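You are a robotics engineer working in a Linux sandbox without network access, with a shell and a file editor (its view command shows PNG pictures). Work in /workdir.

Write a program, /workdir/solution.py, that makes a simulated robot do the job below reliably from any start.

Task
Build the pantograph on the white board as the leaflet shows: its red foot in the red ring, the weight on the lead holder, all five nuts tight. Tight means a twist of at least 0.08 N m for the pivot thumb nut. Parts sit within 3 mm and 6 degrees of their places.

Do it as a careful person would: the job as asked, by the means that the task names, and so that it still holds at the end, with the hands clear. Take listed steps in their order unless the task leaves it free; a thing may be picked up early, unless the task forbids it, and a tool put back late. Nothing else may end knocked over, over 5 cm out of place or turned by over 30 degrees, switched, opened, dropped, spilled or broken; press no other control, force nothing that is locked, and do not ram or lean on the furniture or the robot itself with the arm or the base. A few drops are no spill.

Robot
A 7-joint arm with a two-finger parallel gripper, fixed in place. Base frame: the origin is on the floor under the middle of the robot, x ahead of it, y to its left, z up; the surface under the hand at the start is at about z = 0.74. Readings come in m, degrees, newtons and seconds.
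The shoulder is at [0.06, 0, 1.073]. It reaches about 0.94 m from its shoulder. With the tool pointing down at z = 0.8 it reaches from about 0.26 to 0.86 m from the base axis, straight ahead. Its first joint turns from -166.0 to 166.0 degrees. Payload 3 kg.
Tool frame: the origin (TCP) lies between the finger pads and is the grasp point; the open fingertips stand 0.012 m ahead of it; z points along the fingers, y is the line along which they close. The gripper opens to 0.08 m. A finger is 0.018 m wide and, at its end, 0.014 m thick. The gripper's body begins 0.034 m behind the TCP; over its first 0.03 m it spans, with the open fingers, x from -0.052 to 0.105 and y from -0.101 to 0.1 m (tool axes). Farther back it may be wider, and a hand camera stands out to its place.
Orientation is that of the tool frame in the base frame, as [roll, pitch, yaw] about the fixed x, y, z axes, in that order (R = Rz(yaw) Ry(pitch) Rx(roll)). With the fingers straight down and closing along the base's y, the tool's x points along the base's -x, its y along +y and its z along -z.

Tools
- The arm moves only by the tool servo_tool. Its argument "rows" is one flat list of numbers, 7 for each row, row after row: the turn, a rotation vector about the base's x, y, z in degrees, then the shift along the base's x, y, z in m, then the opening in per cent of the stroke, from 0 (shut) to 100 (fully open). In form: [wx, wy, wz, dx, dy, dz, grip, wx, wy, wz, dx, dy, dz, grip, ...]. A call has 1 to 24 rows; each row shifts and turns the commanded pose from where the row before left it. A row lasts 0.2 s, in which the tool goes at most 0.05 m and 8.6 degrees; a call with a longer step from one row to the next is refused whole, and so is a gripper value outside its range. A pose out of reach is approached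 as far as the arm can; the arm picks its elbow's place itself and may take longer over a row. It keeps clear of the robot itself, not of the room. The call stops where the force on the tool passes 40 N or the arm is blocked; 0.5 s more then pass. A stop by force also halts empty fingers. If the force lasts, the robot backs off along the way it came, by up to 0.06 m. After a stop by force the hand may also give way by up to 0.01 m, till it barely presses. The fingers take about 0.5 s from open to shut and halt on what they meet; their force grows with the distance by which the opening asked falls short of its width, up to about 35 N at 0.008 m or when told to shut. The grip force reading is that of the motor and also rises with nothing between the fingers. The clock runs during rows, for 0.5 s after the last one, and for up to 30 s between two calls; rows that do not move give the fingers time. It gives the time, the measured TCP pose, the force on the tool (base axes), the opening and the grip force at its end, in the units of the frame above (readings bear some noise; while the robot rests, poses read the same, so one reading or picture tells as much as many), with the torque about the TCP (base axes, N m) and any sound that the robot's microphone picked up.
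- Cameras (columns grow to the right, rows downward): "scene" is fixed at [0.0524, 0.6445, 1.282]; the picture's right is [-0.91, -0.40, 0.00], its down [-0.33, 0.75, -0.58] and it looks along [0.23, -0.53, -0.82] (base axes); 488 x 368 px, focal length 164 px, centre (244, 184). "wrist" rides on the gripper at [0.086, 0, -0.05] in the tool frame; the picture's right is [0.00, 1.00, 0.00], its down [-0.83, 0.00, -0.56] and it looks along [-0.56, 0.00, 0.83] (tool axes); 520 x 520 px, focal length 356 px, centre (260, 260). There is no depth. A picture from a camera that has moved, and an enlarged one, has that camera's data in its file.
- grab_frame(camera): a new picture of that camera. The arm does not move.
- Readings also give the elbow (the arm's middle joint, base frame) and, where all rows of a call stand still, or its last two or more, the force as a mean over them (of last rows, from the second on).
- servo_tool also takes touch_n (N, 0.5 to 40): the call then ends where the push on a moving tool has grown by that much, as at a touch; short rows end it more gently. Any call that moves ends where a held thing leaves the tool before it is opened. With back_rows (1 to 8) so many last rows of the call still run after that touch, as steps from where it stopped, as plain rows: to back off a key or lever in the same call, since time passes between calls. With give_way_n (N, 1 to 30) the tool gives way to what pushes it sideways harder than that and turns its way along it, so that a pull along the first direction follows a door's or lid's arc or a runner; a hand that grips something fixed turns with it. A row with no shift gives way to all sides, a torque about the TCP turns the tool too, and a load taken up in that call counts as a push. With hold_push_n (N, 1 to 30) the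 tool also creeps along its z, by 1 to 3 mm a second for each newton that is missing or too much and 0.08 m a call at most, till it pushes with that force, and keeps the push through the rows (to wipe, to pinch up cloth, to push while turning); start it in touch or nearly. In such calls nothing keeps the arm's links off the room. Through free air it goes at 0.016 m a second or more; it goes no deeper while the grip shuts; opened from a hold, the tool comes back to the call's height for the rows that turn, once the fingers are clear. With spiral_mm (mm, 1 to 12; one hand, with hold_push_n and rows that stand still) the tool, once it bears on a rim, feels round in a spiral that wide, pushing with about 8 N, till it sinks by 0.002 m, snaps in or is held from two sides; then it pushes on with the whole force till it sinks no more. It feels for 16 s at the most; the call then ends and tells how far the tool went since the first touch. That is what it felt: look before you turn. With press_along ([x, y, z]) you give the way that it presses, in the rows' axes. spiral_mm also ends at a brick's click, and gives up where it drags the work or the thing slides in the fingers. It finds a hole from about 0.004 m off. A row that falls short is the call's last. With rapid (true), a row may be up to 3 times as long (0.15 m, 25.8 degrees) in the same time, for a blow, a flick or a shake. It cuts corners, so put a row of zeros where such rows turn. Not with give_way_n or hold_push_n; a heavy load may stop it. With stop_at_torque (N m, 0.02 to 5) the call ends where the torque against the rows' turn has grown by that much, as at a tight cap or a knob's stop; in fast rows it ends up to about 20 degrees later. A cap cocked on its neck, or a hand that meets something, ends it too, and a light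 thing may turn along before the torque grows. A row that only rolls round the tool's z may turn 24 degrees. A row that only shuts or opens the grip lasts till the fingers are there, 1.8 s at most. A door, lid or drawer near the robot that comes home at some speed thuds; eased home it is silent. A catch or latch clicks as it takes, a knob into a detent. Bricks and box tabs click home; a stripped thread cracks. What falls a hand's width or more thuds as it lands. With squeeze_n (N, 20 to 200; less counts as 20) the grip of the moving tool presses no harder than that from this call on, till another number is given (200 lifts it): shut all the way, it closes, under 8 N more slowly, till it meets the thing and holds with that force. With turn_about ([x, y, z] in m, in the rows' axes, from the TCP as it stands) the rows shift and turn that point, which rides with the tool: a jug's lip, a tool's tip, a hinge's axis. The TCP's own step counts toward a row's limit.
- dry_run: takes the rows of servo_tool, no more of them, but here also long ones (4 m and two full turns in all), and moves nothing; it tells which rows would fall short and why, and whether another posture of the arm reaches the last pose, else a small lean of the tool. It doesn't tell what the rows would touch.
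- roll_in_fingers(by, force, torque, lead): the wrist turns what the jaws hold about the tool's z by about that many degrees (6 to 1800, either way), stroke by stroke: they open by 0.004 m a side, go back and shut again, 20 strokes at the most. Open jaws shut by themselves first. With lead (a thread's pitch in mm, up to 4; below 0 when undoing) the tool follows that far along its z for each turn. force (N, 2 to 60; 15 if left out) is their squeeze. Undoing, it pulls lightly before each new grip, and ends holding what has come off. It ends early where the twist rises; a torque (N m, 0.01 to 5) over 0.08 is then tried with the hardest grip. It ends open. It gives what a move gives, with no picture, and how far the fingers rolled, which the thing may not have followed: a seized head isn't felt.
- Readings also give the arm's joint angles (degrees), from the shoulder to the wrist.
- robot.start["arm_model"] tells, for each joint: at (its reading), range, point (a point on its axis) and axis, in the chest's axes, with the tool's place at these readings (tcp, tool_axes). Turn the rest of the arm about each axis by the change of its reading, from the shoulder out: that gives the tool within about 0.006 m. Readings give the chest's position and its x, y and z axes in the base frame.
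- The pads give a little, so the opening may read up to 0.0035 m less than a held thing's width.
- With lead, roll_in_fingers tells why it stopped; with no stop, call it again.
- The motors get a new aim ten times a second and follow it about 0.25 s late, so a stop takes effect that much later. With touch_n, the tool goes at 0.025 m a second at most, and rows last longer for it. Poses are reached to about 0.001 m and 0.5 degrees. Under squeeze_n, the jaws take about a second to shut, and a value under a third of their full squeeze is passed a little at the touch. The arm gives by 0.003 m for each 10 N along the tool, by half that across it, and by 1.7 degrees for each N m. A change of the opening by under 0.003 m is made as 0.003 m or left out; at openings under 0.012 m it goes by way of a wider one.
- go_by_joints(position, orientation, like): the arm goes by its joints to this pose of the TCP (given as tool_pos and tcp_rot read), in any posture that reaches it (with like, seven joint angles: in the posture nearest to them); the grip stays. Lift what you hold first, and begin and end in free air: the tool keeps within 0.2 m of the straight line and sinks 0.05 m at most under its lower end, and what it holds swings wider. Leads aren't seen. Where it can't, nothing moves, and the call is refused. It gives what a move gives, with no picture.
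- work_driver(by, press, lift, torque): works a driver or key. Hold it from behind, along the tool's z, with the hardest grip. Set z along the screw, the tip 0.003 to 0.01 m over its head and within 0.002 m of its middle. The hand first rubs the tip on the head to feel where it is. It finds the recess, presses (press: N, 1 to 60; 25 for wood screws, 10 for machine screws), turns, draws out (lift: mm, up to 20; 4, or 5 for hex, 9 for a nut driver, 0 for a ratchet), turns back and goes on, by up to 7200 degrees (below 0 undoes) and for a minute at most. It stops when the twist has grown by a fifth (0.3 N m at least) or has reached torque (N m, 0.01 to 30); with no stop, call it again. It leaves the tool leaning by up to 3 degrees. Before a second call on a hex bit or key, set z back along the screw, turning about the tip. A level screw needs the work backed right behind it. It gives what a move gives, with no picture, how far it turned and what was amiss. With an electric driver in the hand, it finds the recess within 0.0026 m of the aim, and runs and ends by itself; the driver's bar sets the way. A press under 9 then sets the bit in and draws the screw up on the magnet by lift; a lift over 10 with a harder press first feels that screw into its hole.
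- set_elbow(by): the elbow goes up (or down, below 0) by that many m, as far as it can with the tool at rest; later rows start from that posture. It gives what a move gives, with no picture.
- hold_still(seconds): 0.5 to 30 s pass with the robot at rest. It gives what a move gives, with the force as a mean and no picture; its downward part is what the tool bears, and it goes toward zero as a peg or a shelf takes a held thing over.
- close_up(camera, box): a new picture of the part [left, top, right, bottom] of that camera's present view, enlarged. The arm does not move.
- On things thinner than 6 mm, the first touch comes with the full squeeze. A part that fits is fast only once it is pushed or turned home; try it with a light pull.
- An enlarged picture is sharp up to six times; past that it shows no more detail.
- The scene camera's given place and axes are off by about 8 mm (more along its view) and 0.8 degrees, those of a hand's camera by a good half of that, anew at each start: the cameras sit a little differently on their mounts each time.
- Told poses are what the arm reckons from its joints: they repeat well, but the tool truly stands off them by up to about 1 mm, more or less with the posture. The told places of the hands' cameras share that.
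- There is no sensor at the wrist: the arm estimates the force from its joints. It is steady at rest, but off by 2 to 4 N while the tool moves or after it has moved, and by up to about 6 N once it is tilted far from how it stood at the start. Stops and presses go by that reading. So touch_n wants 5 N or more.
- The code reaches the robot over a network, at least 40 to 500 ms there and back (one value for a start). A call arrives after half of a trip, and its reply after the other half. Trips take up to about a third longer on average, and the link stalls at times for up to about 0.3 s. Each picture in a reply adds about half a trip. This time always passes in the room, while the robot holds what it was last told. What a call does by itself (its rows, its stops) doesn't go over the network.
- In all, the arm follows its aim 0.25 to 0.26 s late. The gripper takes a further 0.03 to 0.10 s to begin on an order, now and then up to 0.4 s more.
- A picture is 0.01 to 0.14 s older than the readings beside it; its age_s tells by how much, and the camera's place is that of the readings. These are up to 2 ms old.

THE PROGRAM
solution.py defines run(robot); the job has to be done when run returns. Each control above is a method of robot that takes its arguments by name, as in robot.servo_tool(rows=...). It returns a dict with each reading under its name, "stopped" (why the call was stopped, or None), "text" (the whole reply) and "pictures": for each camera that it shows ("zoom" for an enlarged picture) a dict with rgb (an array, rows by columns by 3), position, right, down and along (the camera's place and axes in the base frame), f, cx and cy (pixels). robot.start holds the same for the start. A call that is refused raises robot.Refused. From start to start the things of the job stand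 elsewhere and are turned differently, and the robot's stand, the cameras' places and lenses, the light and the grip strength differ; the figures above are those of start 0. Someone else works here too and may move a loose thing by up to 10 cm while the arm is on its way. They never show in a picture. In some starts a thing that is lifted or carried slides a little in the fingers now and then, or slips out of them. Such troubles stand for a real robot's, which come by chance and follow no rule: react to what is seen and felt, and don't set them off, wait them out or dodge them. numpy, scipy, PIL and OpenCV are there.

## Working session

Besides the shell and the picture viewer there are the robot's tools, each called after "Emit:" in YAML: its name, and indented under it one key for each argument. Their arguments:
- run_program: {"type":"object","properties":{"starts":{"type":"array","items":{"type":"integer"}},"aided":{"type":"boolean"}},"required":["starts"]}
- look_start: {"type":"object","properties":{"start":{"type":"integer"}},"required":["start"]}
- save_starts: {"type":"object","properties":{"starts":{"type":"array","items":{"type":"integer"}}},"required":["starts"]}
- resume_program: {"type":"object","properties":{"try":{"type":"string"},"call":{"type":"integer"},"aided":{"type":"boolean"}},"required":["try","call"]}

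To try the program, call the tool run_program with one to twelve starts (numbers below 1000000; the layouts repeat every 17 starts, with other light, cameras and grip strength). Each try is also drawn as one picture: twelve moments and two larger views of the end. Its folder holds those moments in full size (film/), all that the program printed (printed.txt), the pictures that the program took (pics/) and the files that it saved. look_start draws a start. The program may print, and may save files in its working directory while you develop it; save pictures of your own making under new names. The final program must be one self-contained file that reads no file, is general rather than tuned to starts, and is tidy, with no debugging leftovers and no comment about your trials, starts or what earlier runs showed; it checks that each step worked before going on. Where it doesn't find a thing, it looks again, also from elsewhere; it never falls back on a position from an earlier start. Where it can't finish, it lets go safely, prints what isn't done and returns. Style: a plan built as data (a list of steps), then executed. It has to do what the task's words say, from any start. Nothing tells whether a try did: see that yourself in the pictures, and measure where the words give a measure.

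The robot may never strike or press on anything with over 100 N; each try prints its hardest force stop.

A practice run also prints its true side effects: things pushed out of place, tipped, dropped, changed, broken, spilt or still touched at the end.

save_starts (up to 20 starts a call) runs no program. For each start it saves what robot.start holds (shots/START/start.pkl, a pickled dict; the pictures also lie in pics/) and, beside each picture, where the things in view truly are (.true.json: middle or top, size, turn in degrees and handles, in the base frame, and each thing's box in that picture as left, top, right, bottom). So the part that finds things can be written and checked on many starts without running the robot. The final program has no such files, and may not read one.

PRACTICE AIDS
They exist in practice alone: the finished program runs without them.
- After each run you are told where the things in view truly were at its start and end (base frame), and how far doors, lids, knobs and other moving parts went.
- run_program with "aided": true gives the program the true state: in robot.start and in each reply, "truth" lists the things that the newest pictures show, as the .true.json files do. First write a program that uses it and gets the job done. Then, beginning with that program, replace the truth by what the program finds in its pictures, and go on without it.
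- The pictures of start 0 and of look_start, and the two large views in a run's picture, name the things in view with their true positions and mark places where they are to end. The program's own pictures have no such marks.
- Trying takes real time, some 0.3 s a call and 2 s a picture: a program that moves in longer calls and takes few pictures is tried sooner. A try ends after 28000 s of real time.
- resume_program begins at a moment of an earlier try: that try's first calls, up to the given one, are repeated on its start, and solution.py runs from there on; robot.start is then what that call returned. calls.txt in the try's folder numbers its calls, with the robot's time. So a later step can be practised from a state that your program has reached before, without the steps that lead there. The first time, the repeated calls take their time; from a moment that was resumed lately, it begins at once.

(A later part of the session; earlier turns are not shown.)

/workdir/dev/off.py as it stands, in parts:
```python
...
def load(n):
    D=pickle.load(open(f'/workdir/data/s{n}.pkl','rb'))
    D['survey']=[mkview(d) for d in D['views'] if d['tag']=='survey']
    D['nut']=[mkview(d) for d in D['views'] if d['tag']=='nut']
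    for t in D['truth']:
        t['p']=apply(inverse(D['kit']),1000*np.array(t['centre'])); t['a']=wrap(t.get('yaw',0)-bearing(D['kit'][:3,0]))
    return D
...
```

```bash
cd /workdir && grep -v '^   #' runs/020_start37/trace.txt | awk '/STEP long dark/{f=1} f' | cut -c1-175 | head -75
```

```text
STEP long dark bar on the top and right studs
058 inspect long dark bar fit 0.82 at [257.6  90.7  12.1] yaw -96.20 tilt 0.8 ERR [-0.8 -0.5  0.5] yaw -0.18 tilt 0
059 before grasp long dark bar fit 0.83 at [257.5  90.1  12.1] yaw -96.08 tilt 0.8 d [ 0.64  0.29 -0.03] [-0.   -0.01  0.12] ERR [-0.6 -1.2  0.5] yaw -0.06 tilt 0
060 in hand long dark bar fit 0.95 at [257.1  89.9  29.8] yaw -95.99 tilt 1.1 d [ 0.71 -0.27 -0.33] [ 0.01 -0.05 -0.23] ERR [-0.8 -1.4  0.3] yaw 0.03 tilt 0
061 seat stud with its washer fit 0.80 at [ -0.4 107.6  -0.1] yaw 0.00 tilt 0.0 d [-0.41 -0.6  -0.11] [0.01 0.01 0.  ]
062 seat stud with its washer fit 0.68 at [78.  14.5  0.2] yaw 0.00 tilt 0.0 d [ 0.46 -2.14  0.24] [ 0.02  0.02 -0.  ]
063 in hand long dark bar fit 0.92 at [  0.2 107.1  41.9] yaw -49.90 tilt 0.1 d [-0.01  0.04 -0.12] [ 0.02 -0.1  -0.01] ERR [ 0.4 -1.  -0.6] yaw 0.12 tilt 1
hover miss [-0.14  0.3  15.32] [-0.19 -0.1   0.03]
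lowered 12.29
064 in hand long dark bar fit 0.96 at [  0.1 107.3  55.1] yaw -49.84 tilt 0.2 d [-0.14  0.06  0.16] [-0.03 -0.09  0.06] ERR [ 0.4 -0.8 -0.2] yaw 0.18 tilt 1
TROUBLE the long dark bar did not go onto the stud with its washer
STEP long dark bar on the top and right studs
065 seat stud with its washer fit 0.74 at [ -0.  107.3  -0. ] yaw 0.00 tilt 0.0 d [-0.05 -0.96 -0.02] [-0.  0.  0.]
066 seat stud with its washer fit 0.67 at [78.2 14.4  0.6] yaw 0.00 tilt 0.0 d [ 0.73 -2.26  0.61] [ 0.01  0.02 -0.  ]
067 in hand long dark bar fit 0.90 at [  0.6 106.9  43.5] yaw -49.90 tilt 0.1 d [0.15 0.03 0.  ] [ 0.01 -0.04  0.01] ERR [ 0.8 -1.2 -0.1] yaw 0.12 tilt 1
hover miss [-0.11 -0.38 15.41] [-0.02 -0.05 -0.01]
lowered 0.3
068 in hand long dark bar fit 0.90 at [  0.3 106.7  19.4] yaw -49.95 tilt 0.4 d [-0.22  0.05  0.21] [-0.2  -0.01  0.02] ERR [ 0.4 -1.5 -0.6] yaw 0.07 tilt 1
069 seated long dark bar fit 0.75 at [  0.5 107.1  19.2] yaw -50.15 tilt 0.1 d [-0.26 -0.22 -0.11] [-0.01  0.15 -0.26] ERR [ 0.3 -1.3 -0.8] yaw -0.13 tilt 0
STEP short dark bar on the left and red studs
070 inspect short dark bar fit 0.90 at [ 315.  -119.5    2.1] yaw 89.98 tilt 1.0 ERR [ 0.5 -0.8 -0.6] yaw 0.00 tilt 0
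071 before grasp short dark bar fit 0.86 at [ 314.6 -120.1    2.2] yaw 89.99 tilt 1.0 d [-0.6   0.38  0.1 ] [-0.    0.01  0.01] ERR [ 0.1 -1.4 -0.5] yaw 0.01 tilt 0
072 in hand short dark bar fit 0.91 at [ 314.  -119.6   20.5] yaw 89.96 tilt 0.8 d [ 0.23 -0.22  0.31] [-0.   -0.03 -0.08] ERR [-0.5 -0.8 -1.3] yaw -0.02 tilt 0
073 seat stud with its washer fit 0.69 at [-77.9  16.3  -0. ] yaw 0.00 tilt 0.0 d [-0.44 -0.3  -0.01] [0. 0. 0.]
074 seat stud with its washer fit 0.65 at [ -1.  -75.7   0.4] yaw -0.00 tilt 0.0 d [-0.94 -0.74  0.43] [-0.    0.05 -0.  ]
075 in hand short dark bar fit 0.94 at [ -0.5 -75.   42.8] yaw 130.20 tilt 0.3 d [-0.01  0.06 -0.18] [-0.06  0.18  0.07] ERR [ 0.4 -0.9 -0.8] yaw 0.22 tilt 1
hover miss [-0.06  0.35 15.44] [ 0.33  0.07 -0.32]
lowered 0.3
076 in hand short dark bar fit 0.83 at [ -1.1 -76.   19.6] yaw 129.77 tilt 0.7 d [-0.02  0.    0.11] [ 0.96 -0.    0.06] ERR [ 0.9 -0.9 -1.1] yaw -0.21 tilt 1
077 seated short dark bar fit 0.85 at [ -1.2 -75.9  19.4] yaw 129.87 tilt 0.1 d [0.08 0.26 0.51] [ 0.02 -0.11 -0.04] ERR [ 0.7 -0.9 -0.2] yaw -0.11 tilt 0
STEP nut tight on the post
078 inspect nut fit 0.82 at [243.9 132.5 -10. ] yaw 0.00 tilt 0.0 ERR [-0.  -1.1 -1.2] tilt 0 turn 174.0
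079 before grasp nut fit 0.91 at [243.9 132.4 -10.5] yaw 0.00 tilt 0.1 d [-0.08 -0.17 -0.46] [-0.08 -0.03  0.  ] ERR [-0.1 -1.2 -1.6] tilt 0 turn 174.0
080 in hand nut fit 0.94 at [244.3 132.5   7.3] yaw 90.21 tilt 0.3 d [ 0.45 -0.17  0.62] [-0.03  0.38  0.  ] ERR [-0.3 -0.4 -1.9] tilt 0 turn 173.0
081 seat post in its hole fit 0.76 at [-154.9  -74.7    0.8] yaw -0.00 tilt 0.0 d [0.05 0.28 0.76] [-0.01 -0.01 -0.  ]
082 in hand nut fit 0.91 at [-154.9  -75.1   32.5] yaw -135.10 tilt 0.5 d [-0.43  0.01  0.19] [-0.02  0.32 -0.  ] ERR [ 0.  -1.  -0.7] tilt 0 turn -52.0
hover miss [ 0.34 -0.04  8.  ] [ 0.19  0.16 -0.1 ]
lowered 5.2
083 seated nut fit 0.95 at [-154.4  -74.9   16.9] yaw 0.00 tilt 0.3 d [0.12 0.35 1.94] [0.19 0.25 0.  ] ERR [ 0.5 -0.7 -1.2] tilt 0 turn -149.0
rolled 1800 0.15 False 1160.0 1.94
084 seated nut fit 0.93 at [-154.5  -74.9   15.6] yaw 0.00 tilt 0.5 d [-0.29 -0.13  0.64] [-0.46 -0.14  0.  ] ERR [ 0.4 -0.7 -0.5] tilt 0 turn 91.0
rolled 720 0.15 True 473.0 0.64
085 seated nut fit 0.93 at [-154.3  -74.9   15.6] yaw 0.00 tilt 0.5 d [ 0.25 -0.45  0.57] [-0.51 -0.12  0.  ] ERR [ 0.6 -0.7 -0.6] tilt 0 turn 91.0
rolled 360 0.15 True 0.0 0.57
STEP nut tight on the left stud
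086 inspect nut fit 0.77 at [318.  146.5 -10. ] yaw 0.00 tilt 0.0 ERR [-0.2 -0.5 -1.2] tilt 0 turn -158.0
087 before grasp nut fit 0.97 at [317.7 146.6 -10.3] yaw -0.00 tilt 0.2 d [-0.28  0.21 -0.29] [-0.15 -0.02 -0.  ] ERR [-0.5 -0.3 -1.5] tilt 0 turn -158.0
088 in hand nut fit 0.92 at [317.9 147.5   7.4] yaw 89.70 tilt 0.1 d [ 0.56 -0.17 -0.03] [ 0.25 -0.34  0.  ] ERR [-0.3  0.5 -1.8] tilt 0 turn -158.0
089 seat stud in its hole fit 0.76 at [-76.3  17.1   0.7] yaw 0.00 tilt 0.0 d [1.2  0.48 0.72] [ 0.04  0.03 -0.  ]
090 in hand nut fit 0.93 at [-75.8  16.6  43.1] yaw 135.02 tilt 0.4 d [-0.79 -0.07  0.32] [ 0.12  0.22 -0.  ] ERR [-0.1 -1.1 -1. ] tilt 0 turn -113.0
hover miss [ 0.17 -0.09  7.64] [ 0.08 -0.01  0.02]
lowered 4.94
091 seated nut fit 0.95 at [-76.1  15.4  28.5] yaw 0.00 tilt 0.2 d [-0.23  0.24  2.51] [-0.02  0.16  0.  ] ERR [ 0.3 -0.2 -0.7] tilt 0 turn -113.0
rolled 1800 0.15 False 1080.0 2.51
092 seated nut fit 0.94 at [-75.7  14.7  26.9] yaw 0.00 tilt 0.8 d [-0.09  0.23  0.89] [-0.57 -0.56 -0.  ] ERR [ 0.6 -0.8 -0.3] tilt 0 turn 30.0
rolled 720 0.15 True 576.0 0.89
093 seated nut fit 0.93 at [-75.7  14.6  26.5] yaw 0.00 tilt 0.9 d [0.31 0.27 0.47] [-0.67 -0.58  0.  ] ERR [ 0.6 -1.  -0.7] tilt 0 turn 30.0
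rolled 360 0.15 True 1.0 0.47
STEP nut tight on the top stud
094 inspect nut fit 0.87 at [363.1  19.6 -10. ] yaw 0.00 tilt 0.0 ERR [-0.4 -0.1 -1.2] tilt 0 turn 19.0
095 before grasp nut fit 0.95 at [362.6  19.6 -10.3] yaw 0.00 tilt 0.1 d [-0.43  0.02 -0.28] [-0.09  0.03  0.  ] ERR [-0.8 -0.1 -1.5] tilt 0 turn 19.0
096 in hand nut fit 0.93 at [362.6  19.1   8.4] yaw 105.14 tilt 0.4 d [ 0.44 -0.13  1.2 ] [ 0.04  0.31 -0.  ] ERR [-0.8 -0.5 -0.8] tilt 0 turn 19.0
097 seat stud in its hole fit 0.74 at [  3.7 104.3   0.3] yaw 0.00 tilt 0.1 d [ 3.72 -3.95  0.27] [ 0.05  0.03 -0.  ]
098 in hand nut fit 0.88 at [  4.1 103.9  43.2] yaw 134.81 tilt 0.3 d [-0.14 -0.06  0.1 ] [-0.25  0.21  0.  ] ERR [-0.2 -0.7 -1. ] tilt 0 turn 48.0
hover miss [ 0.28 -0.28  8.26] [-0.14  0.15 -0.19]
lowered 5.36
099 seated nut fit 0.93 at [  4.9 104.9  28.3] yaw 0.00 tilt 0.2 d [ 1.32 -0.01  2.31] [0.04 0.15 0.  ] ERR [-0.1 -0.5 -0.9] tilt 0 turn 51.0
rolled 1800 0.15 False 1080.0 2.31
100 seated nut fit 0.12 at [  5.1 104.8  31.1] yaw 0.00 tilt 0.0 d [-0.11  0.1   5.08] [-0.03  0.01  0.  ] ERR [-23.1 -32.4   2.9] tilt 0 turn 70.0
rolled 720 0.15 False 360.0 inf
TROUBLE the nut is not seen on its stud
STEP nut tight on the top stud
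101 inspect nut fit 0.87 at [ 28.5 136.2  26.7] yaw 0.00 tilt 0.0 ERR [ 0.2 -1.  -1.5] tilt 0 turn 70.0
102 before grasp nut fit 0.89 at [ 28.2 136.3  26.3] yaw 0.00 tilt 0.1 d [-0.27  0.11 -0.34] [-0.04  0.04  0.  ] ERR [-0.  -0.9 -1.9] tilt 0 turn 70.0
103 in hand nut fit 0.96 at [ 27.1 135.3  42.6] yaw 75.11 tilt 3.0 d [-0.53 -0.1   1.04] [-0.36 -3.13 -0.01] ERR [ 0.  -0.7 -0.6] tilt 4 turn 69.0
```

```bash
cd /workdir && grep -B8 -A3 "^100 seated" runs/020_start37/trace.txt | cut -c1-520; grep -B3 -A1 "^09[12] seated" runs/020_start37/trace.txt | grep roll_in | cut -c1-520
```

```text
   # 448 971.2 servo_tool {'rows': 1} [  3.3 104.7  46.9] h-225.2 l0.2 F [0.8, -1.6, -0.6] T [0.05, 0.14, 0.05] w 0.023 32.9 q7 -41.7 
hover miss [ 0.28 -0.28  8.26] [-0.14  0.15 -0.19]
   # 449 972.9 servo_tool {'rows': 3, 'touch_n': 6} [  2.5 105.3  44. ] h-224.7 l0.4 F [-0.8, -1.4, -0.6] T [0.1, -0.09, 0.15] w 0.023 33.5 q7 -42.3 stopped in row 3: the force on the tool changed by as much as was asked; the commanded pose now lies on the row's line, as far along as the tool got
lowered 5.36
   # 450 1035.7 roll_in_fingers {'by': 1800, 'force': 15, 'torque': 0.15, 'lead': 1.0} [  3.6 104.9  41.1] h-45.8 l0.6 F [-0.3, -1.3, -0.1] T [0.08, 0.04, -0.15] w 0.0371 0.0 q7 118.9 fingers rolled: 1080.0 | strokes: 7
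099 seated nut fit 0.93 at [  4.9 104.9  28.3] yaw 0.00 tilt 0.2 d [ 1.32 -0.01  2.31] [0.04 0.15 0.  ] ERR [-0.1 -0.5 -0.9] tilt 0 turn 51.0
rolled 1800 0.15 False 1080.0 2.31
   # 452 1082.2 roll_in_fingers {'by': 720, 'force': 15, 'torque': 0.15, 'lead': 1.0} [  5.3 104.7  51.7] h-225.1 l0.7 F [0.5, -1.4, 1.2] T [0.19, 0.07, 0.04] w 0.08 0.1 q7 -37.1 stopped: the force on the tool changed by as much as was asked; the commanded pose is now the measured one | fingers rolled: 360.0 | strokes: 3
100 seated nut fit 0.12 at [  5.1 104.8  31.1] yaw 0.00 tilt 0.0 d [-0.11  0.1   5.08] [-0.03  0.01  0.  ] ERR [-23.1 -32.4   2.9] tilt 0 turn 70.0
rolled 720 0.15 False 360.0 inf
TROUBLE the nut is not seen on its stud
STEP nut tight on the top stud
   # 420 867.3 roll_in_fingers {'by': 1800, 'force': 15, 'torque': 0.15, 'lead': 1.0} [-75.9  15.2  41.2] h-46.2 l0.5 F [-1.0, -0.9, 0.6] T [0.01, -0.16, -0.02] w 0.0347 0.1 q7 118.9 fingers rolled: 1080.0 | strokes: 7
   # 422 921.8 roll_in_fingers {'by': 720, 'force': 15, 'torque': 0.15, 'lead': 1.0} [-75.7  14.6  40.1] h-217.8 l0.2 F [-0.4, -0.2, -0.2] T [0.0, 0.01, -0.01] w 0.0347 0.1 q7 -40.1 fingers rolled: 576.0 | strokes: 6 | stopped: the twist at the wrist rose to the torque asked for
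```

```bash
cd /workdir && cat dev/sheet.py; ls runs/020_start37/pics | head -3;  python3 dev/sheet.py 020_start37 99 100 101
```

```text
import cv2, numpy as np, sys
run=sys.argv[1]; ns=[int(a) for a in sys.argv[2:]]
tiles=[]
for n in ns:
    im=cv2.imread(f'/workdir/runs/{run}/o{n:03d}.jpg')
    for k in range(im.shape[1]//520):
        t=im[:,520*k:520*k+520].copy(); cv2.putText(t,str(n),(5,25),0,0.8,(0,0,255),2); tiles.append(t)
cols=min(3,len(tiles))
while len(tiles)%cols: tiles.append(np.zeros_like(tiles[0]))
cv2.imwrite('/workdir/tmp/v.png', np.vstack([np.hstack(tiles[i:i+cols]) for i in range(0,len(tiles),cols)]))
000_scene.json
000_scene.png
000_wrist.json
```

```bash
cd /workdir && ls runs/017_start34/film runs/016_start34/film | head -34; head -3 runs/017_start34/calls.txt; tail -2 runs/017_start34/calls.txt; cat runs/020_start37/pics/$(ls runs/020_start37/pics | grep json | sed -n 5p) | cut -c1-600; sed -n 1,200p runs/019_start34/printed.txt | cut -c1-130 | head -40
```

```text
runs/016_start34/film:
00_87s.png
01_93s.png
02_93s.png
03_100s.png
04_107s.png
05_113s.png
06_113s.png
07_158s.png
08_207s.png
09_232s.png
10_232s.png
11_233s.png

runs/017_start34/film:
00_116s.png
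01_158s.png
02_158s.png
03_207s.png
04_232s.png
05_254s.png
06_254s.png
07_272s.png
08_289s.png
09_305s.png
10_305s.png
11_305s.png
1 0.8 s servo_tool
2 0.8 s grab_frame
3 4.8 s servo_tool
90 289.1 s roll_in_fingers
91 304.7 s roll_in_fingers
{"position": [0.3843, 0.1193, 1.1968], "right": [-0.3484, 0.9374, -0.0013], "down": [0.8677, 0.323, 0.3779], "along": [0.3547, 0.1306, -0.9258], "f": 356.5, "cx": 260.0, "cy": 260.0, "age_s": 0.049}
{'at': [44.93, -10.28, 0.34, 137.79, 0.13, 52.62, 45.27], 'range': [[-164.0, 164.0], [-99.0, 99.0], [-164.0, 164.0], [6.0, 174.0],
[616. 220. 100.] turn 0 miss 0.1 0.2 [28.0, 26.0, -6.5, 116.9, 4.4, 37.5, -2.8] 1.3209 []
[616. 220. 100.] turn 90 miss 0.5 0.2 [13.0, 26.1, 8.7, 116.9, -6.1, 37.3, -86.0] 1.3211 []
[616. 220. 100.] turn 170 miss 0.1 0.2 [-1.8, 28.1, 23.8, 116.5, -17.7, 38.9, -158.3] 1.3161 []
[616. 220. 100.] turn 195 miss 0.5 0.3 [-6.4, 29.2, 28.5, 116.3, -21.7, 39.5, -180.7] 1.313 []
[616. 220. 100.] turn 205 miss 0.5 0.3 [-6.9, 29.3, 29.1, 116.3, -22.1, 39.5, -190.5] 1.313 []
[616. 220. 100.] turn 215 miss 0.4 0.3 [-8.8, 30.2, 31.1, 115.9, -23.5, 40.4, -199.5] 1.3112 []
[616. 220. 100.] turn 225 miss 0.7 0.2 [-13.4, 31.6, 36.0, 115.7, -27.8, 41.4, -206.7] 1.307 []
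[616. 220. 100.] turn 240 miss 0.6 0.4 [-32.1, 44.6, 57.4, 113.5, -49.6, 50.7, -208.7] 1.2668 []
[616. 220. 100.] turn 170 miss 0.1 0.4 [-23.1, 36.7, 46.7, 114.7, -37.9, 45.0, -145.2] 1.2921 []
[616. 220. 100.] turn 90 miss 0.2 0.3 [-10.2, 30.5, 32.5, 116.0, -24.7, 40.3, -73.5] 1.31 []
[616. 220. 100.] turn 0 miss 0.9 0.3 [4.5, 27.0, 17.3, 116.5, -12.5, 38.5, 8.3] 1.3189 []
[700. 160. 100.] turn 0 miss 0.6 0.2 [1.6, 35.5, 13.7, 101.4, -11.1, 44.6, 6.7] 1.2841 []
[700. 160. 100.] turn 90 miss 0.5 0.5 [-12.0, 38.8, 29.2, 100.9, -24.8, 46.7, -75.4] 1.2739 []
[700. 160. 100.] turn 170 miss 0.1 0.3 [-23.7, 44.8, 43.5, 99.7, -38.0, 51.5, -147.7] 1.2552 []
[700. 160. 100.] turn 195 miss 0.4 0.3 [-26.4, 46.8, 47.1, 99.5, -41.9, 52.9, -170.9] 1.248 []
[700. 160. 100.] turn 205 miss 0.5 0.2 [-27.3, 47.7, 48.4, 99.3, -43.3, 53.5, -179.8] 1.245 []
[700. 160. 100.] turn 215 miss 0.5 0.3 [-28.4, 48.6, 49.8, 99.2, -44.8, 54.1, -189.5] 1.2419 []
[700. 160. 100.] turn 225 miss 0.7 0.3 [-29.3, 49.4, 51.1, 99.1, -46.1, 54.8, -198.8] 1.2391 []
[700. 160. 100.] turn 240 miss 1.1 0.3 [-35.5, 57.4, 61.2, 97.9, -56.8, 61.6, -209.1] 1.2101 []
[700. 160. 100.] turn 170 miss 0.1 0.5 [-30.0, 50.5, 52.5, 98.5, -47.4, 56.4, -142.8] 1.2349 []
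[700. 160. 100.] turn 90 miss 0.7 0.2 [-21.5, 43.4, 40.7, 100.1, -35.4, 50.2, -69.0] 1.2598 []
[700. 160. 100.] turn 0 miss 0.9 0.2 [-8.4, 37.6, 25.0, 101.3, -20.8, 45.7, 12.8] 1.278 []
[500. 400. 100.] turn 0 miss 0.6 0.3 [8.0, 30.9, 35.1, 116.5, -27.2, 40.8, 18.0] 1.3101 []
[500. 400. 100.] turn -90 miss 0.8 0.2 [23.2, 26.9, 19.3, 117.4, -13.7, 37.8, 99.1] 1.3201 []
[500. 400. 100.] turn -110 miss 0.1 0.3 [27.2, 26.4, 15.3, 117.3, -11.0, 37.9, 117.5] 1.321 []
[500. 400. 100.] turn -120 miss 0.7 0.3 [45.0, 25.3, -2.7, 117.7, 2.4, 37.1, 118.5] 1.3231 []
[500. 400. 100.] turn -130 miss 0.5 0.1 [65.2, 27.5, -23.2, 117.3, 16.8, 38.3, 118.7] 1.3179 []
[500. 400. 100.] turn -140 miss 0.2 0.3 [82.1, 33.3, -41.0, 116.1, 32.6, 42.4, 118.3] 1.3031 []
[500. 400. 100.] turn -155 miss 1.1 0.1 [102.7, 53.8, -66.6, 113.1, 60.5, 58.2, 118.8] 1.233 []
[500. 400. 100.] turn -90 miss 0.7 0.4 [97.5, 45.6, -59.0, 114.1, 51.6, 51.6, 57.3] 1.2639 []
[500. 400. 100.] turn 0 miss 0.6 0.2 [86.9, 35.9, -46.2, 115.6, 37.6, 44.4, -24.5] 1.2951 []
```

```bash
cd /workdir && cp solution.py tmp/solution_020.py && cp -r dev/src tmp/src_020 && cat > solution.py <<'EOF'
import numpy as np
def show(tag, r):
    print(tag, r['t'], r['tool_pos'], r['tcp_rot'], r['joint angles'], r['elbow'], r['gripper_width'], r['stopped'] if 'stopped' in r else '')
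def run(robot):
    r = robot.start
    show('start', r)
    robot.grab_frame(camera='scene')
    if r['t'] > 900:
        r = robot.roll_in_fingers(by=720, force=15, torque=0.15, lead=1.0)
        show('rolled', r); print(r['text'])
        robot.grab_frame(camera='scene')
    else:
        print(robot.start.get('arm_model'))
        for by in (0.05, 0.2):
            r = robot.set_elbow(by=by); show('elbow', r); print(r['text'][-300:])
        robot.grab_frame(camera='scene')
EOF
```

```text
(no output)
```

Emit:
resume_program:
  try: "020_start38"
  call: 122
  aided: true

```text
start 38: the program ran to its end; ended at 242 s after 4 calls; force stops 0; side effects: none; picture: runs/021_start38/film.png
truly, at the start (base frame, m): long pale bar middle [0.191, 0.502, 0.765], turned 45.0 degrees; short pale bar middle [0.081, 0.476, 0.765], turned -154.0 degrees; nylon washer middle [0.021, 0.523, 0.759], turned -45.0 degrees; nylon washer middle [0.064, 0.566, 0.759], turned -45.0 degrees; nylon washer middle [0.106, 0.608, 0.759], turned -45.0 degrees; nylon washer middle [0.148, 0.651, 0.759], turned -45.0 degrees; long dark bar middle [0.545, 0.149, 0.769], turned 45.0 degrees; short dark bar middle [0.548, 0.06, 0.764], turned 45.0 degrees; lead holder middle [0.223, 0.626, 0.789], turned -45.0 degrees; ring weight middle [0.606, 0.043, 0.755], turned 103.0 degrees; pivot thumb nut middle [0.555, -0.032, 0.755], turned -45.0 degrees; pivot thumb nut middle [0.726, 0.172, 0.755], turned 14.0 degrees; pivot thumb nut middle [0.658, 0.1, 0.755], turned -56.0 degrees; pivot thumb nut middle [0.485, -0.042, 0.748], turned 147.0 degrees; pivot thumb nut middle [0.635, 0.137, 0.755], turned 139.0 degrees; white drawing board middle [0.368, 0.325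, 0.764], turned -45.0 degrees
truly, at the end (base frame, m): long pale bar middle [0.325, 0.392, 0.775], turned 5.0 degrees; short pale bar middle [0.139, 0.403, 0.778], turned 166.0 degrees; nylon washer middle [0.021, 0.523, 0.759], turned -45.0 degrees; nylon washer middle [0.064, 0.566, 0.759], turned -45.0 degrees; nylon washer middle [0.106, 0.608, 0.759], turned -45.0 degrees; nylon washer middle [0.148, 0.651, 0.759], turned -45.0 degrees; long dark bar middle [0.545, 0.149, 0.769], turned 45.0 degrees; short dark bar middle [0.548, 0.06, 0.764], turned 45.0 degrees; lead holder middle [0.223, 0.626, 0.789], turned -45.0 degrees; ring weight middle [0.606, 0.043, 0.755], turned 103.0 degrees; pivot thumb nut middle [0.555, -0.032, 0.755], turned -45.0 degrees; pivot thumb nut middle [0.726, 0.172, 0.755], turned 14.0 degrees; pivot thumb nut middle [0.658, 0.1, 0.755], turned -56.0 degrees; pivot thumb nut middle [0.485, -0.042, 0.748], turned 147.0 degrees; pivot thumb nut middle [0.635, 0.137, 0.755], turned 139.0 degrees; yellow t-shirt middle [0.846, 0.266, 0.762], its own corners (two of the hem, then the upper outer ends) [[0.827, 0.214, 0.743], [0.845, 0.273, 0.742], [0.913, 0.246, 0.741], [0.734, 0.317, 0.741]], the middle of its top edge [0.854, 0.323, 0.742], 22% lying open
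start 238.6 [0.6548, 0.1624, 0.9914] [179.7, -28.4, -121.0] [158.7, -46.6, -119.7, 83.2, -48.7, 101.3, -16.0] [0.3259, -0.0271, 1.2601] 0.0799 None
{'at': [44.77, -15.42, 0.58, 141.93, 0.03, 53.45, 45.24], 'range': [[-164.0, 164.0], [-99.0, 99.0], [-164.0, 164.0], [6.0, 174.0], [-164.0, 164.0], [-33.0, 179.0], [-209.0, 119.0]], 'point': [[0.06, 0.0, 0.0], [0.06, 0.0, 0.0], [0.0003, -0.0592, 0.3046], [0.0562, -0.0026, 0.3266], [0.308, 0.2515, 0.1644], [0.308, 0.2515, 0.1644], [0.3701, 0.3139, 0.0575]], 'axis': [[0.0, 0.0, 1.0], [-0.7042, 0.71, 0.0], [-0.1888, -0.1873, 0.964], [-0.7111, 0.7031, -0.0027], [0.5662, 0.5705, -0.5949], [-0.7109, 0.7033, -0.0022], [0.0021, -0.0011, -1.0]], 'slides': [False, False, False, False, False, False, False], 'tcp': [0.3703, 0.3138, -0.0425], 'tool_axes': [[-1.0, -0.0011, -0.0021], [-0.0011, 1.0, -0.0011], [0.0021, -0.0011, -1.0]]}
elbow 240.2 [0.6547, 0.1625, 0.9914] [179.7, -28.3, -121.0] [161.0, -43.9, -124.2, 83.6, -45.4, 99.2, -17.6] [0.3211, -0.0178, 1.2691] 0.0799 None
0.06]
gripper_width: 0.0799
grasp_force: 0.1
joint angles: [161.0, -43.9, -124.2, 83.6, -45.4, 99.2, -17.6]
elbow: [0.3211, -0.0178, 1.2691]
out of reach, approached as far as the arm can: row 1
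chest position: [-0.0001, -0.0001, 1.073]
chest axes: [[1.0, 0.0, 0.0], [0.0, 1.0, 0.0], [0.0, 0.0, 1.0]]
elbow 241.4 [0.6547, 0.1623, 0.9914] [179.7, -28.3, -121.0] [162.7, -42.1, -127.4, 83.9, -43.3, 97.9, -18.6] [0.3171, -0.0112, 1.2742] 0.0799 None
0.04]
gripper_width: 0.0799
grasp_force: 0.1
joint angles: [162.7, -42.1, -127.4, 83.9, -43.3, 97.9, -18.6]
elbow: [0.3171, -0.0112, 1.2742]
out of reach, approached as far as the arm can: row 1
chest position: [-0.0001, -0.0001, 1.073]
chest axes: [[1.0, 0.0, 0.0], [0.0, 1.0, 0.0], [0.0, 0.0, 1.0]]
```

Emit:
resume_program:
  try: "020_start37"
  call: 451
  aided: true

```text
start 37: the program ran to its end; ended at 1093 s after 3 calls; force stops 0; side effects: none; picture: runs/022_start37/film.png
truly, at the start (base frame, m): long pale bar middle [0.291, 0.501, 0.765], turned -138.0 degrees; short pale bar middle [0.172, 0.513, 0.765], turned 39.0 degrees; nylon washer middle [0.127, 0.559, 0.759], turned -45.0 degrees; nylon washer middle [0.17, 0.601, 0.759], turned -45.0 degrees; nylon washer middle [0.212, 0.644, 0.759], turned -45.0 degrees; long dark bar middle [0.626, 0.166, 0.769], turned -141.0 degrees; short dark bar middle [0.654, 0.096, 0.764], turned 45.0 degrees; lead holder middle [0.329, 0.661, 0.789], turned -45.0 degrees; ring weight middle [0.767, 0.209, 0.755], turned -45.0 degrees; pivot thumb nut middle [0.744, 0.118, 0.755], turned 19.0 degrees; pivot thumb nut middle [0.74, 0.282, 0.755], turned 174.0 degrees; pivot thumb nut middle [0.618, -0.026, 0.751], turned 19.0 degrees; pivot thumb nut middle [0.728, 0.17, 0.755], turned -30.0 degrees
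truly, at the end (base frame, m): long pale bar middle [0.431, 0.425, 0.775], turned 3.0 degrees; short pale bar middle [0.481, 0.31, 0.775], turned 3.0 degrees; nylon washer middle [0.551, 0.433, 0.776], turned 176.0 degrees; long dark bar middle [0.541, 0.312, 0.778], turned -95.0 degrees; short dark bar middle [0.426, 0.366, 0.782], turned 85.0 degrees; lead holder middle [0.329, 0.661, 0.789], turned -45.0 degrees; pivot thumb nut middle [0.55, 0.432, 0.791], turned -167.0 degrees; pivot thumb nut middle [0.311, 0.417, 0.78], turned 91.0 degrees; pivot thumb nut middle [0.431, 0.425, 0.791], turned 30.0 degrees; white drawing board middle [0.474, 0.36, 0.764], turned -45.0 degrees; pantograph kit board middle [0.474, 0.361, 0.76], turned -45.0 degrees; pantograph leaflet middle [0.669, 0.615, 0.873], turned -48.0 degrees
start 1036.1 [0.5504, 0.4318, 0.7987] [-180.0, -0.7, 89.2] [58.8, 42.1, -18.7, 102.2, 21.0, 38.6, 118.9] [0.222, 0.2172, 1.255] 0.0371 None
rolled 1091.8 [0.55, 0.4312, 0.798] [179.8, 0.7, -100.0] [26.2, 41.5, 16.0, 102.6, -16.3, 37.8, -28.7] [0.2911, 0.1393, 1.2571] 0.0367 the twist at the wrist rose to the torque asked for
t: 1091.8
tool_pos: [0.55, 0.4312, 0.798]
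tcp_rot: [179.8, 0.7, -100.0]
wrist_force: [-0.7, -0.5, -0.4]
mean force: [-0.66, -0.38, -0.46]
ft_torque: [0.11, -0.06, -0.06]
gripper_width: 0.0367
grasp_force: 0.1
joint angles: [26.2, 41.5, 16.0, 102.6, -16.3, 37.8, -28.7]
elbow: [0.2911, 0.1393, 1.2571]
chest position: [-0.0001, -0.0001, 1.0731]
chest axes: [[1.0, 0.0, 0.0], [0.0, 1.0, 0.0], [0.0, 0.0, 1.0]]
fingers rolled: 602.0
strokes: 6
stopped: the twist at the wrist rose to the torque asked for
```

```bash
cd /workdir && cp tmp/solution_020.py solution.py && python3 - <<'EOF'
import pickle, numpy as np
for n in (97,99,100,101,102):
    r=pickle.load(open(f'runs/020_start37/r{n:03d}.pkl','rb'))
    print(n, [(t['name'][:12], t['centre'], t.get('yaw'), t.get('tilt')) for t in r['truth'] if 'board' in t['name'] or 'long' in t['name']])
EOF
ls runs/020_start37/film; grep -n "roll_in" runs/020_start{35,36,45}/trace.txt | sed -E 's/.*# //; s/ F \[.*w / w /; s/.force.: 15, //' | cut -c1-250 | head -50
```

```text
97 [('long pale ba', [0.43, 0.424, 0.775], 3.0, 0), ('long dark ba', [0.54, 0.311, 0.778], -95.0, 0), ('white drawin', [0.474, 0.36, 0.764], -45.0, 0), ('pantograph k', [0.474, 0.361, 0.76], -45.0, 0)]
99 [('long pale ba', [0.431, 0.424, 0.775], 3.0, 0), ('long dark ba', [0.541, 0.311, 0.778], -95.0, 0), ('white drawin', [0.474, 0.36, 0.764], -45.0, 0), ('pantograph k', [0.474, 0.361, 0.76], -45.0, 0)]
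100 [('long pale ba', [0.47, 0.43, 0.775], 3.0, 0), ('long dark ba', [0.579, 0.316, 0.777], -95.0, 0), ('white drawin', [0.512, 0.364, 0.764], -46.0, 0), ('pantograph k', [0.511, 0.364, 0.76], -46.0, 0)]
101 [('long pale ba', [0.47, 0.43, 0.775], 3.0, 0), ('long dark ba', [0.579, 0.316, 0.777], -95.0, 0), ('white drawin', [0.512, 0.364, 0.764], -46.0, 0), ('pantograph k', [0.511, 0.364, 0.76], -46.0, 0)]
102 [('long pale ba', [0.47, 0.43, 0.775], 3.0, 0), ('long dark ba', [0.579, 0.316, 0.777], -95.0, 0), ('white drawin', [0.512, 0.364, 0.764], -46.0, 0), ('pantograph k', [0.511, 0.364, 0.76], -46.0, 0)]
00_0s.png
01_50s.png
02_100s.png
03_163s.png
04_264s.png
05_407s.png
06_565s.png
07_867s.png
08_1093s.png
09_1365s.png
10_1619s.png
11_1935s.png
458 829.2 roll_in_fingers {'by': 1800, 'torque': 0.15, 'lead': 1.0} [-154.7  -74.6   28.3] h-44.9 l0.2 w 0.0364 0.1 q7 118.9 fingers rolled: 1170.0 | strokes: 7
460 881.3 roll_in_fingers {'by': 720, 'torque': 0.15, 'lead': 1.0} [-154.2  -75.    27.4] h59.5 l0.5 w 0.0367 0.0 q7 31.8 fingers rolled: 467.0 | strokes: 6 | stopped: the twist at the wrist rose to the torque asked for
462 892.7 roll_in_fingers {'by': 360, 'torque': 0.15, 'lead': 1.0} [-154.   -75.1   27.6] h58.3 l0.2 w 0.0362 0.0 q7 32.7 fingers rolled: 1.0 | strokes: 2 | stopped: the twist at the wrist rose to the torque asked for
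507 1023.5 roll_in_fingers {'by': 1800, 'torque': 0.15, 'lead': 1.0} [-76.1  15.   41.5] h-45.7 l0.7 w 0.0349 0.0 q7 116.2 fingers rolled: 1080.0 | strokes: 7
509 1077.0 roll_in_fingers {'by': 720, 'torque': 0.15, 'lead': 1.0} [-75.   14.8  41.4] h-216.2 l1.1 w 0.0349 0.0 q7 -46.6 fingers rolled: 576.0 | strokes: 6 | stopped: the twist at the wrist rose to the torque asked for
511 1089.1 roll_in_fingers {'by': 360, 'torque': 0.15, 'lead': 1.0} [-74.6  14.3  42. ] h-216.9 l0.9 w 0.0349 0.0 q7 -46.1 fingers rolled: 1.0 | strokes: 2 | stopped: the twist at the wrist rose to the torque asked for
537 1187.7 roll_in_fingers {'by': 1800, 'torque': 0.15, 'lead': 1.0} [  4.6 104.   41.8] h-35.7 l0.5 w 0.0362 0.0 q7 104.4 fingers rolled: 1070.0 | strokes: 7
539 1242.0 roll_in_fingers {'by': 720, 'torque': 0.15, 'lead': 1.0} [  6.3 103.2  41.1] h-205.3 l0.6 w 0.0364 0.0 q7 -64.9 fingers rolled: 570.0 | strokes: 6 | stopped: the twist at the wrist rose to the torque asked for
541 1253.4 roll_in_fingers {'by': 360, 'torque': 0.15, 'lead': 1.0} [  6.3 103.3  41. ] h-205.8 l0.4 w 0.0355 0.0 q7 -64.3 fingers rolled: 0.0 | strokes: 2 | stopped: the twist at the wrist rose to the torque asked for
566 1351.3 roll_in_fingers {'by': 1800, 'torque': 0.15, 'lead': 1.0} [81.  12.9 43.5] h-55.6 l0.8 w 0.0364 0.0 q7 110.5 fingers rolled: 1090.0 | strokes: 7
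568 1405.9 roll_in_fingers {'by': 720, 'torque': 0.15, 'lead': 1.0} [82.3 11.8 42.5] h-236.3 l0.8 w 0.0369 0.0 q7 -45.7 fingers rolled: 577.0 | strokes: 6 | stopped: the twist at the wrist rose to the torque asked for
570 1417.9 roll_in_fingers {'by': 360, 'torque': 0.15, 'lead': 1.0} [82.3 11.5 42.9] h-237.0 l0.8 w 0.0349 0.1 q7 -45.1 fingers rolled: 1.0 | strokes: 2 | stopped: the twist at the wrist rose to the torque asked for
595 1512.5 roll_in_fingers {'by': 1800, 'torque': 0.15, 'lead': 1.0} [  1.2 -76.3  41.2] h-55.7 l0.0 w 0.0358 0.2 q7 114.7 fingers rolled: 1090.0 | strokes: 7
597 1564.8 roll_in_fingers {'by': 720, 'torque': 0.15, 'lead': 1.0} [  1.1 -75.6  38.7] h-264.6 l0.4 w 0.0364 0.0 q7 -15.0 fingers rolled: 545.0 | strokes: 6 | stopped: the twist at the wrist rose to the torque asked for
599 1579.0 roll_in_fingers {'by': 360, 'torque': 0.15, 'lead': 1.0} [  0.7 -76.4  39. ] h65.7 l0.1 w 0.0367 0.1 q7 10.2 fingers rolled: 23.0 | strokes: 2 | stopped: the twist at the wrist rose to the torque asked for
583 1015.5 roll_in_fingers {'by': 1800, 'torque': 0.15, 'lead': 1.0} [-155.   -75.3   30.8] h-35.6 l0.4 w 0.0347 0.0 q7 118.8 fingers rolled: 1160.0 | strokes: 7
585 1058.5 roll_in_fingers {'by': 720, 'torque': 0.15, 'lead': 1.0} [-154.   -75.7   29.5] h52.8 l0.2 w 0.0347 0.1 q7 48.9 fingers rolled: 499.0 | strokes: 5 | stopped: the twist at the wrist rose to the torque asked for
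587 1069.0 roll_in_fingers {'by': 360, 'torque': 0.15, 'lead': 1.0} [-154.   -76.4   29. ] h52.3 l0.2 w 0.0347 0.1 q7 49.5 fingers rolled: 1.0 | strokes: 2 | stopped: the twist at the wrist rose to the torque asked for
612 1164.4 roll_in_fingers {'by': 1800, 'torque': 0.15, 'lead': 1.0} [-77.   15.7  40.7] h-35.0 l1.0 w 0.0373 0.1 q7 118.3 fingers rolled: 1070.0 | strokes: 7
614 1218.4 roll_in_fingers {'by': 720, 'torque': 0.15, 'lead': 1.0} [-76.4  15.7  39.1] h-238.2 l1.0 w 0.0367 0.0 q7 -13.7 fingers rolled: 602.0 | strokes: 6 | stopped: the twist at the wrist rose to the torque asked for
616 1229.8 roll_in_fingers {'by': 360, 'torque': 0.15, 'lead': 1.0} [-76.   15.6  38.8] h-238.5 l0.7 w 0.0347 0.1 q7 -13.1 fingers rolled: 1.0 | strokes: 2 | stopped: the twist at the wrist rose to the torque asked for
642 1331.5 roll_in_fingers {'by': 1800, 'torque': 0.15, 'lead': 1.0} [  3.4 104.8  39.4] h-36.3 l0.3 w 0.0347 0.0 q7 119.1 fingers rolled: 1250.0 | strokes: 8
644 1380.2 roll_in_fingers {'by': 720, 'torque': 0.15, 'lead': 1.0} [  2.5 104.5  39.2] h-215.9 l0.6 w 0.0347 0.0 q7 -38.0 fingers rolled: 397.0 | strokes: 6 | stopped: the twist at the wrist rose to the torque asked for
646 1391.3 roll_in_fingers {'by': 360, 'torque': 0.15, 'lead': 1.0} [  2.8 104.8  39.2] h-216.2 l0.5 w 0.0347 0.0 q7 -37.8 fingers rolled: 0.0 | strokes: 2 | stopped: the twist at the wrist rose to the torque asked for
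672 1482.9 roll_in_fingers {'by': 1800, 'torque': 0.15, 'lead': 1.0} [83.5 12.7 41.5] h-55.6 l0.9 w 0.0367 0.2 q7 119.5 fingers rolled: 1090.0 | strokes: 7
674 1533.8 roll_in_fingers {'by': 720, 'torque': 0.15, 'lead': 1.0} [82.1 13.8 39.7] h-249.3 l1.2 w 0.0349 0.0 q7 -22.4 fingers rolled: 544.0 | strokes: 6 | stopped: the twist at the wrist rose to the torque asked for
676 1544.2 roll_in_fingers {'by': 360, 'torque': 0.15, 'lead': 1.0} [82.8 13.3 39.7] h-249.1 l1.2 w 0.0347 0.1 q7 -22.4 fingers rolled: 1.0 | strokes: 2 | stopped: the twist at the wrist rose to the torque asked for
702 1641.3 roll_in_fingers {'by': 1800, 'torque': 0.15, 'lead': 1.0} [  2.5 -75.5  41.5] h-55.9 l0.2 w 0.0364 0.0 q7 118.5 fingers rolled: 1090.0 | strokes: 7
704 1694.6 roll_in_fingers {'by': 720, 'torque': 0.15, 'lead': 1.0} [  1.4 -74.5  39.9] h-240.6 l0.7 w 0.0367 0.0 q7 -20.7 fingers rolled: 573.0 | strokes: 6 | stopped: the twist at the wrist rose to the torque asked for
706 1706.0 roll_in_fingers {'by': 360, 'torque': 0.15, 'lead': 1.0} [  1.5 -74.9  39.9] h-241.5 l0.6 w 0.0347 0.0 q7 -19.8 fingers rolled: 2.0 | strokes: 2 | stopped: the twist at the wrist rose to the torque asked for
538 1023.6 roll_in_fingers {'by': 1800, 'torque': 0.15, 'lead': 1.0} [-153.   -75.    31.8] h-45.9 l0.2 w 0.037 0.0 q7 119.0 fingers rolled: 990.0 | strokes: 7
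540 1079.1 roll_in_fingers {'by': 720, 'torque': 0.15, 'lead': 1.0} [-153.3  -75.6   31.8] h35.2 l0.6 w 0.0349 0.1 q7 53.4 fingers rolled: 679.0 | strokes: 6 | stopped: the twist at the wrist rose to the torque asked for
542 1090.7 roll_in_fingers {'by': 360, 'torque': 0.15, 'lead': 1.0} [-152.9  -75.6   31.8] h34.8 l0.4 w 0.0349 0.0 q7 53.9 fingers rolled: 1.0 | strokes: 2 | stopped: the twist at the wrist rose to the torque asked for
590 1236.1 roll_in_fingers {'by': 1800, 'torque': 0.15, 'lead': 1.0} [-76.4  15.6  44.9] h-45.4 l0.6 w 0.0374 0.0 q7 119.3 fingers rolled: 1080.0 | strokes: 7
592 1291.8 roll_in_fingers {'by': 720, 'torque': 0.15, 'lead': 1.0} [-74.7  14.   45.3] h-240.7 l0.6 w 0.0367 0.0 q7 -22.1 fingers rolled: 602.0 | strokes: 6 | stopped: the twist at the wrist rose to the torque asked for
594 1303.9 roll_in_fingers {'by': 360, 'torque': 0.15, 'lead': 1.0} [-74.8  14.1  45.1] h-242.3 l0.6 w 0.0347 0.1 q7 -20.4 fingers rolled: 1.0 | strokes: 2 | stopped: the twist at the wrist rose to the torque asked for
620 1406.8 roll_in_fingers {'by': 1800, 'torque': 0.15, 'lead': 1.0} [  5.3 103.1  45.8] h-46.0 l0.9 w 0.0349 0.1 q7 117.2 fingers rolled: 1080.0 | strokes: 7
622 1460.1 roll_in_fingers {'by': 720, 'torque': 0.15, 'lead': 1.0} [  6.1 102.5  46.1] h-216.4 l0.7 w 0.0346 0.0 q7 -48.9 fingers rolled: 576.0 | strokes: 6 | stopped: the twist at the wrist rose to the torque asked for
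624 1472.1 roll_in_fingers {'by': 360, 'torque': 0.15, 'lead': 1.0} [  6.  102.6  46.6] h-217.2 l0.4 w 0.0346 0.0 q7 -48.1 fingers rolled: 1.0 | strokes: 2 | stopped: the twist at the wrist rose to the torque asked for
649 1572.6 roll_in_fingers {'by': 1800, 'torque': 0.15, 'lead': 1.0} [83.8 11.7 45.1] h-65.5 l0.5 w 0.0349 0.2 q7 119.2 fingers rolled: 1100.0 | strokes: 7
651 1624.9 roll_in_fingers {'by': 720, 'torque': 0.15, 'lead': 1.0} [83.2 11.2 45.3] h-266.1 l0.0 w 0.0348 0.0 q7 -17.4 fingers rolled: 544.0 | strokes: 6 | stopped: the twist at the wrist rose to the torque asked for
653 1636.9 roll_in_fingers {'by': 360, 'torque': 0.15, 'lead': 1.0} [83.4 11.  45.4] h-267.6 l0.2 w 0.035 0.0 q7 -15.9 fingers rolled: 2.0 | strokes: 2 | stopped: the twist at the wrist rose to the torque asked for
678 1738.3 roll_in_fingers {'by': 1800, 'torque': 0.15, 'lead': 1.0} [  2.6 -77.3  41.5] h-65.2 l0.2 w 0.037 0.1 q7 118.9 fingers rolled: 1100.0 | strokes: 7
680 1782.7 roll_in_fingers {'by': 720, 'torque': 0.15, 'lead': 1.0} [  2.4 -76.3  41.2] h-28.3 l0.3 w 0.0343 0.1 q7 88.3 fingers rolled: 501.0 | strokes: 5 | stopped: the twist at the wrist rose to the torque asked for
682 1802.2 roll_in_fingers {'by': 360, 'torque': 0.15, 'lead': 1.0} [  2.6 -75.9  41.4] h-209.1 l0.8 w 0.0358 0.1 q7 -64.8 fingers rolled: 2.0 | strokes: 2 | stopped: the twist at the wrist rose to the torque asked for
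```

View /workdir/tmp/v.png

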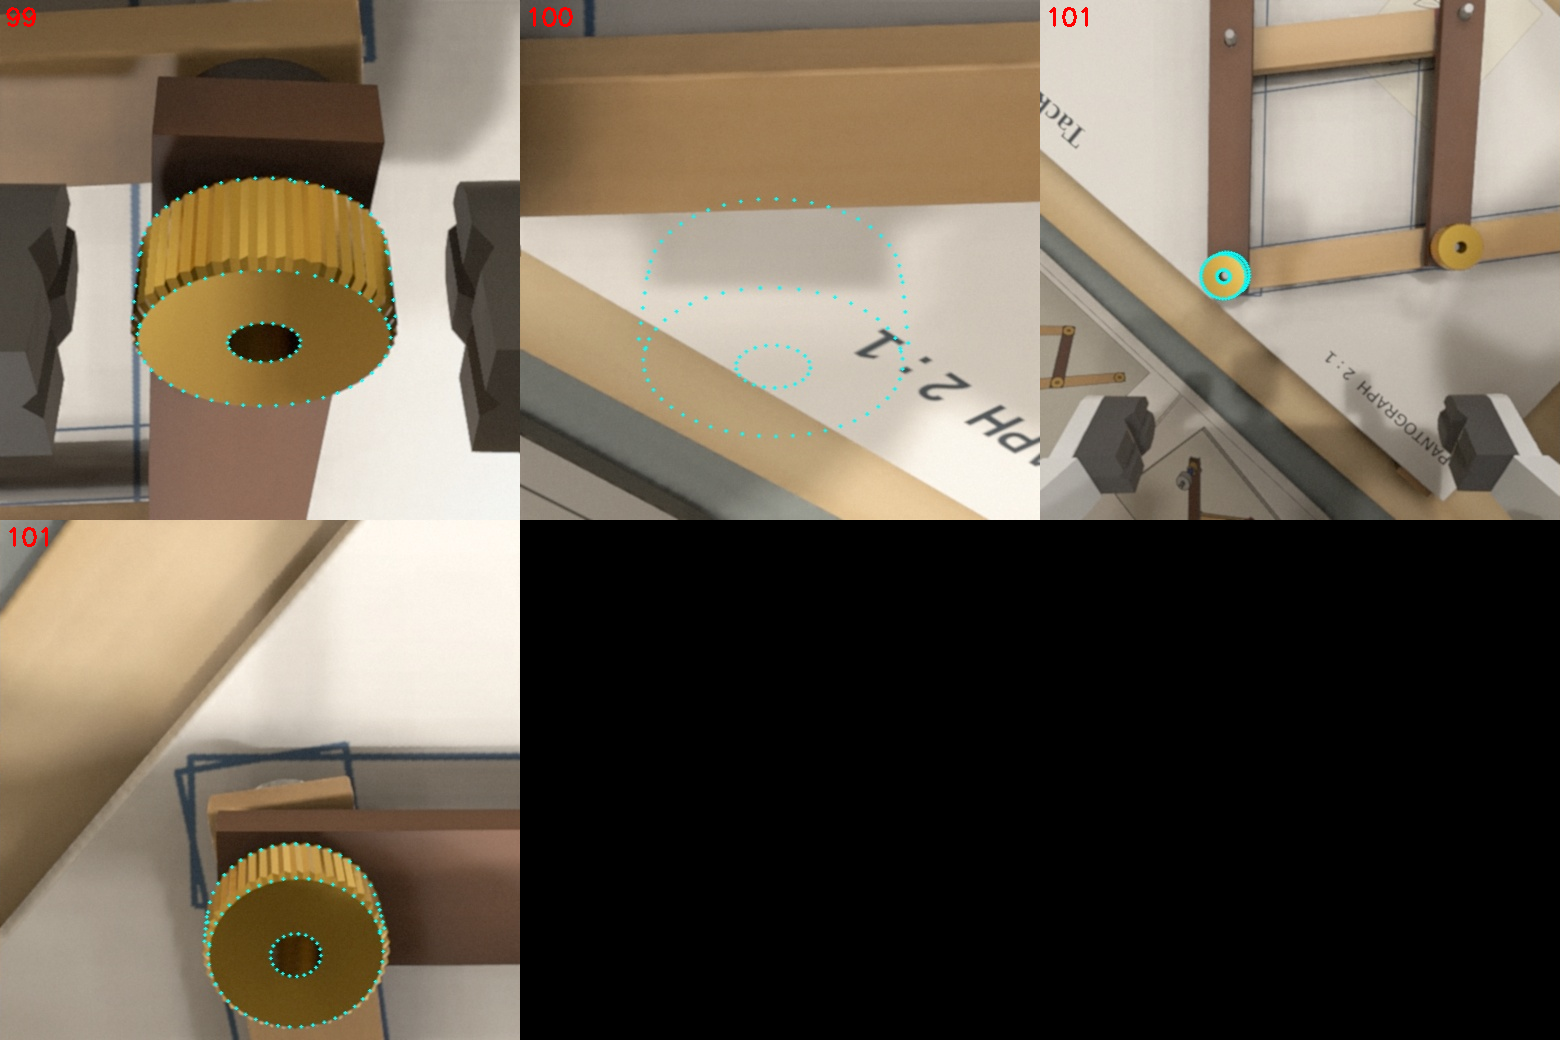

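```bash
cd /workdir && cat > solution.py <<'EOF'
import numpy as np
def run(robot):
    def show(tag, r, look=True):
        nut = ''
        if look:
            t = robot.close_up(camera='wrist', box=[160,160,360,360])
            n = [x for x in t.get('truth', []) if 'nut' in x['name']]
            if n:
                n = min(n, key=lambda x: np.linalg.norm(np.array(x['centre'])-r['tool_pos'])); nut = (n['centre'], n['yaw'])
        print(tag, r['t'], r['tool_pos'], r['tcp_rot'][2], 'q', r['joint angles'][0], r['joint angles'][6], 'F', r['wrist_force'], 'Tz', r['ft_torque'][2], 'w', r['gripper_width'], r['grasp_force'], nut, (r.get('stopped') or '')[:60])
    def rows(by, grip, step):
        n = int(np.ceil(abs(by)/step))
        return [0,0,0,0,0,0,grip] + [0,0,-by/n,0,0,0,grip]*n
    show('start', robot.start)
    r = robot.servo_tool(rows=rows(-270, 44, 23)); show('back', r)
    for k in range(4):
        q = r['tcp_rot'][2]
        r = robot.servo_tool(rows=rows(240, 0, 20), stop_at_torque=0.12, squeeze_n=20); show('fwd', r)
        done = (q - r['tcp_rot'][2]) % 360
        r = robot.servo_tool(rows=rows(-done, 44, 23)); show('back', r)
    for tq, sq in ((0.1, 20), (0.15, 200), (0.2, 200), (0.3, 200), (2, 200), (2, 20)):
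        q = r['tcp_rot'][2]
        r = robot.servo_tool(rows=rows(60, 0, 4), stop_at_torque=tq, squeeze_n=sq); show(f'slow {tq} {sq}', r)
        done = (q - r['tcp_rot'][2] + 10) % 360 - 10
        r = robot.servo_tool(rows=[0,0,0,0,0,0,44]); show('open', r, False)
        r = robot.servo_tool(rows=rows(-max(done,1), 44, 23))
    r = robot.servo_tool(rows=rows(240, 44, 23)); show('free fwd', r)
    r = robot.servo_tool(rows=rows(-240, 0, 20), squeeze_n=200); show('undo', r)
    for k in range(4):
        r = robot.servo_tool(rows=rows(80, 0, 4), stop_at_torque=0.12); show('slow', r)
        if r['stopped']: break
EOF
```

```text
(no output)
```

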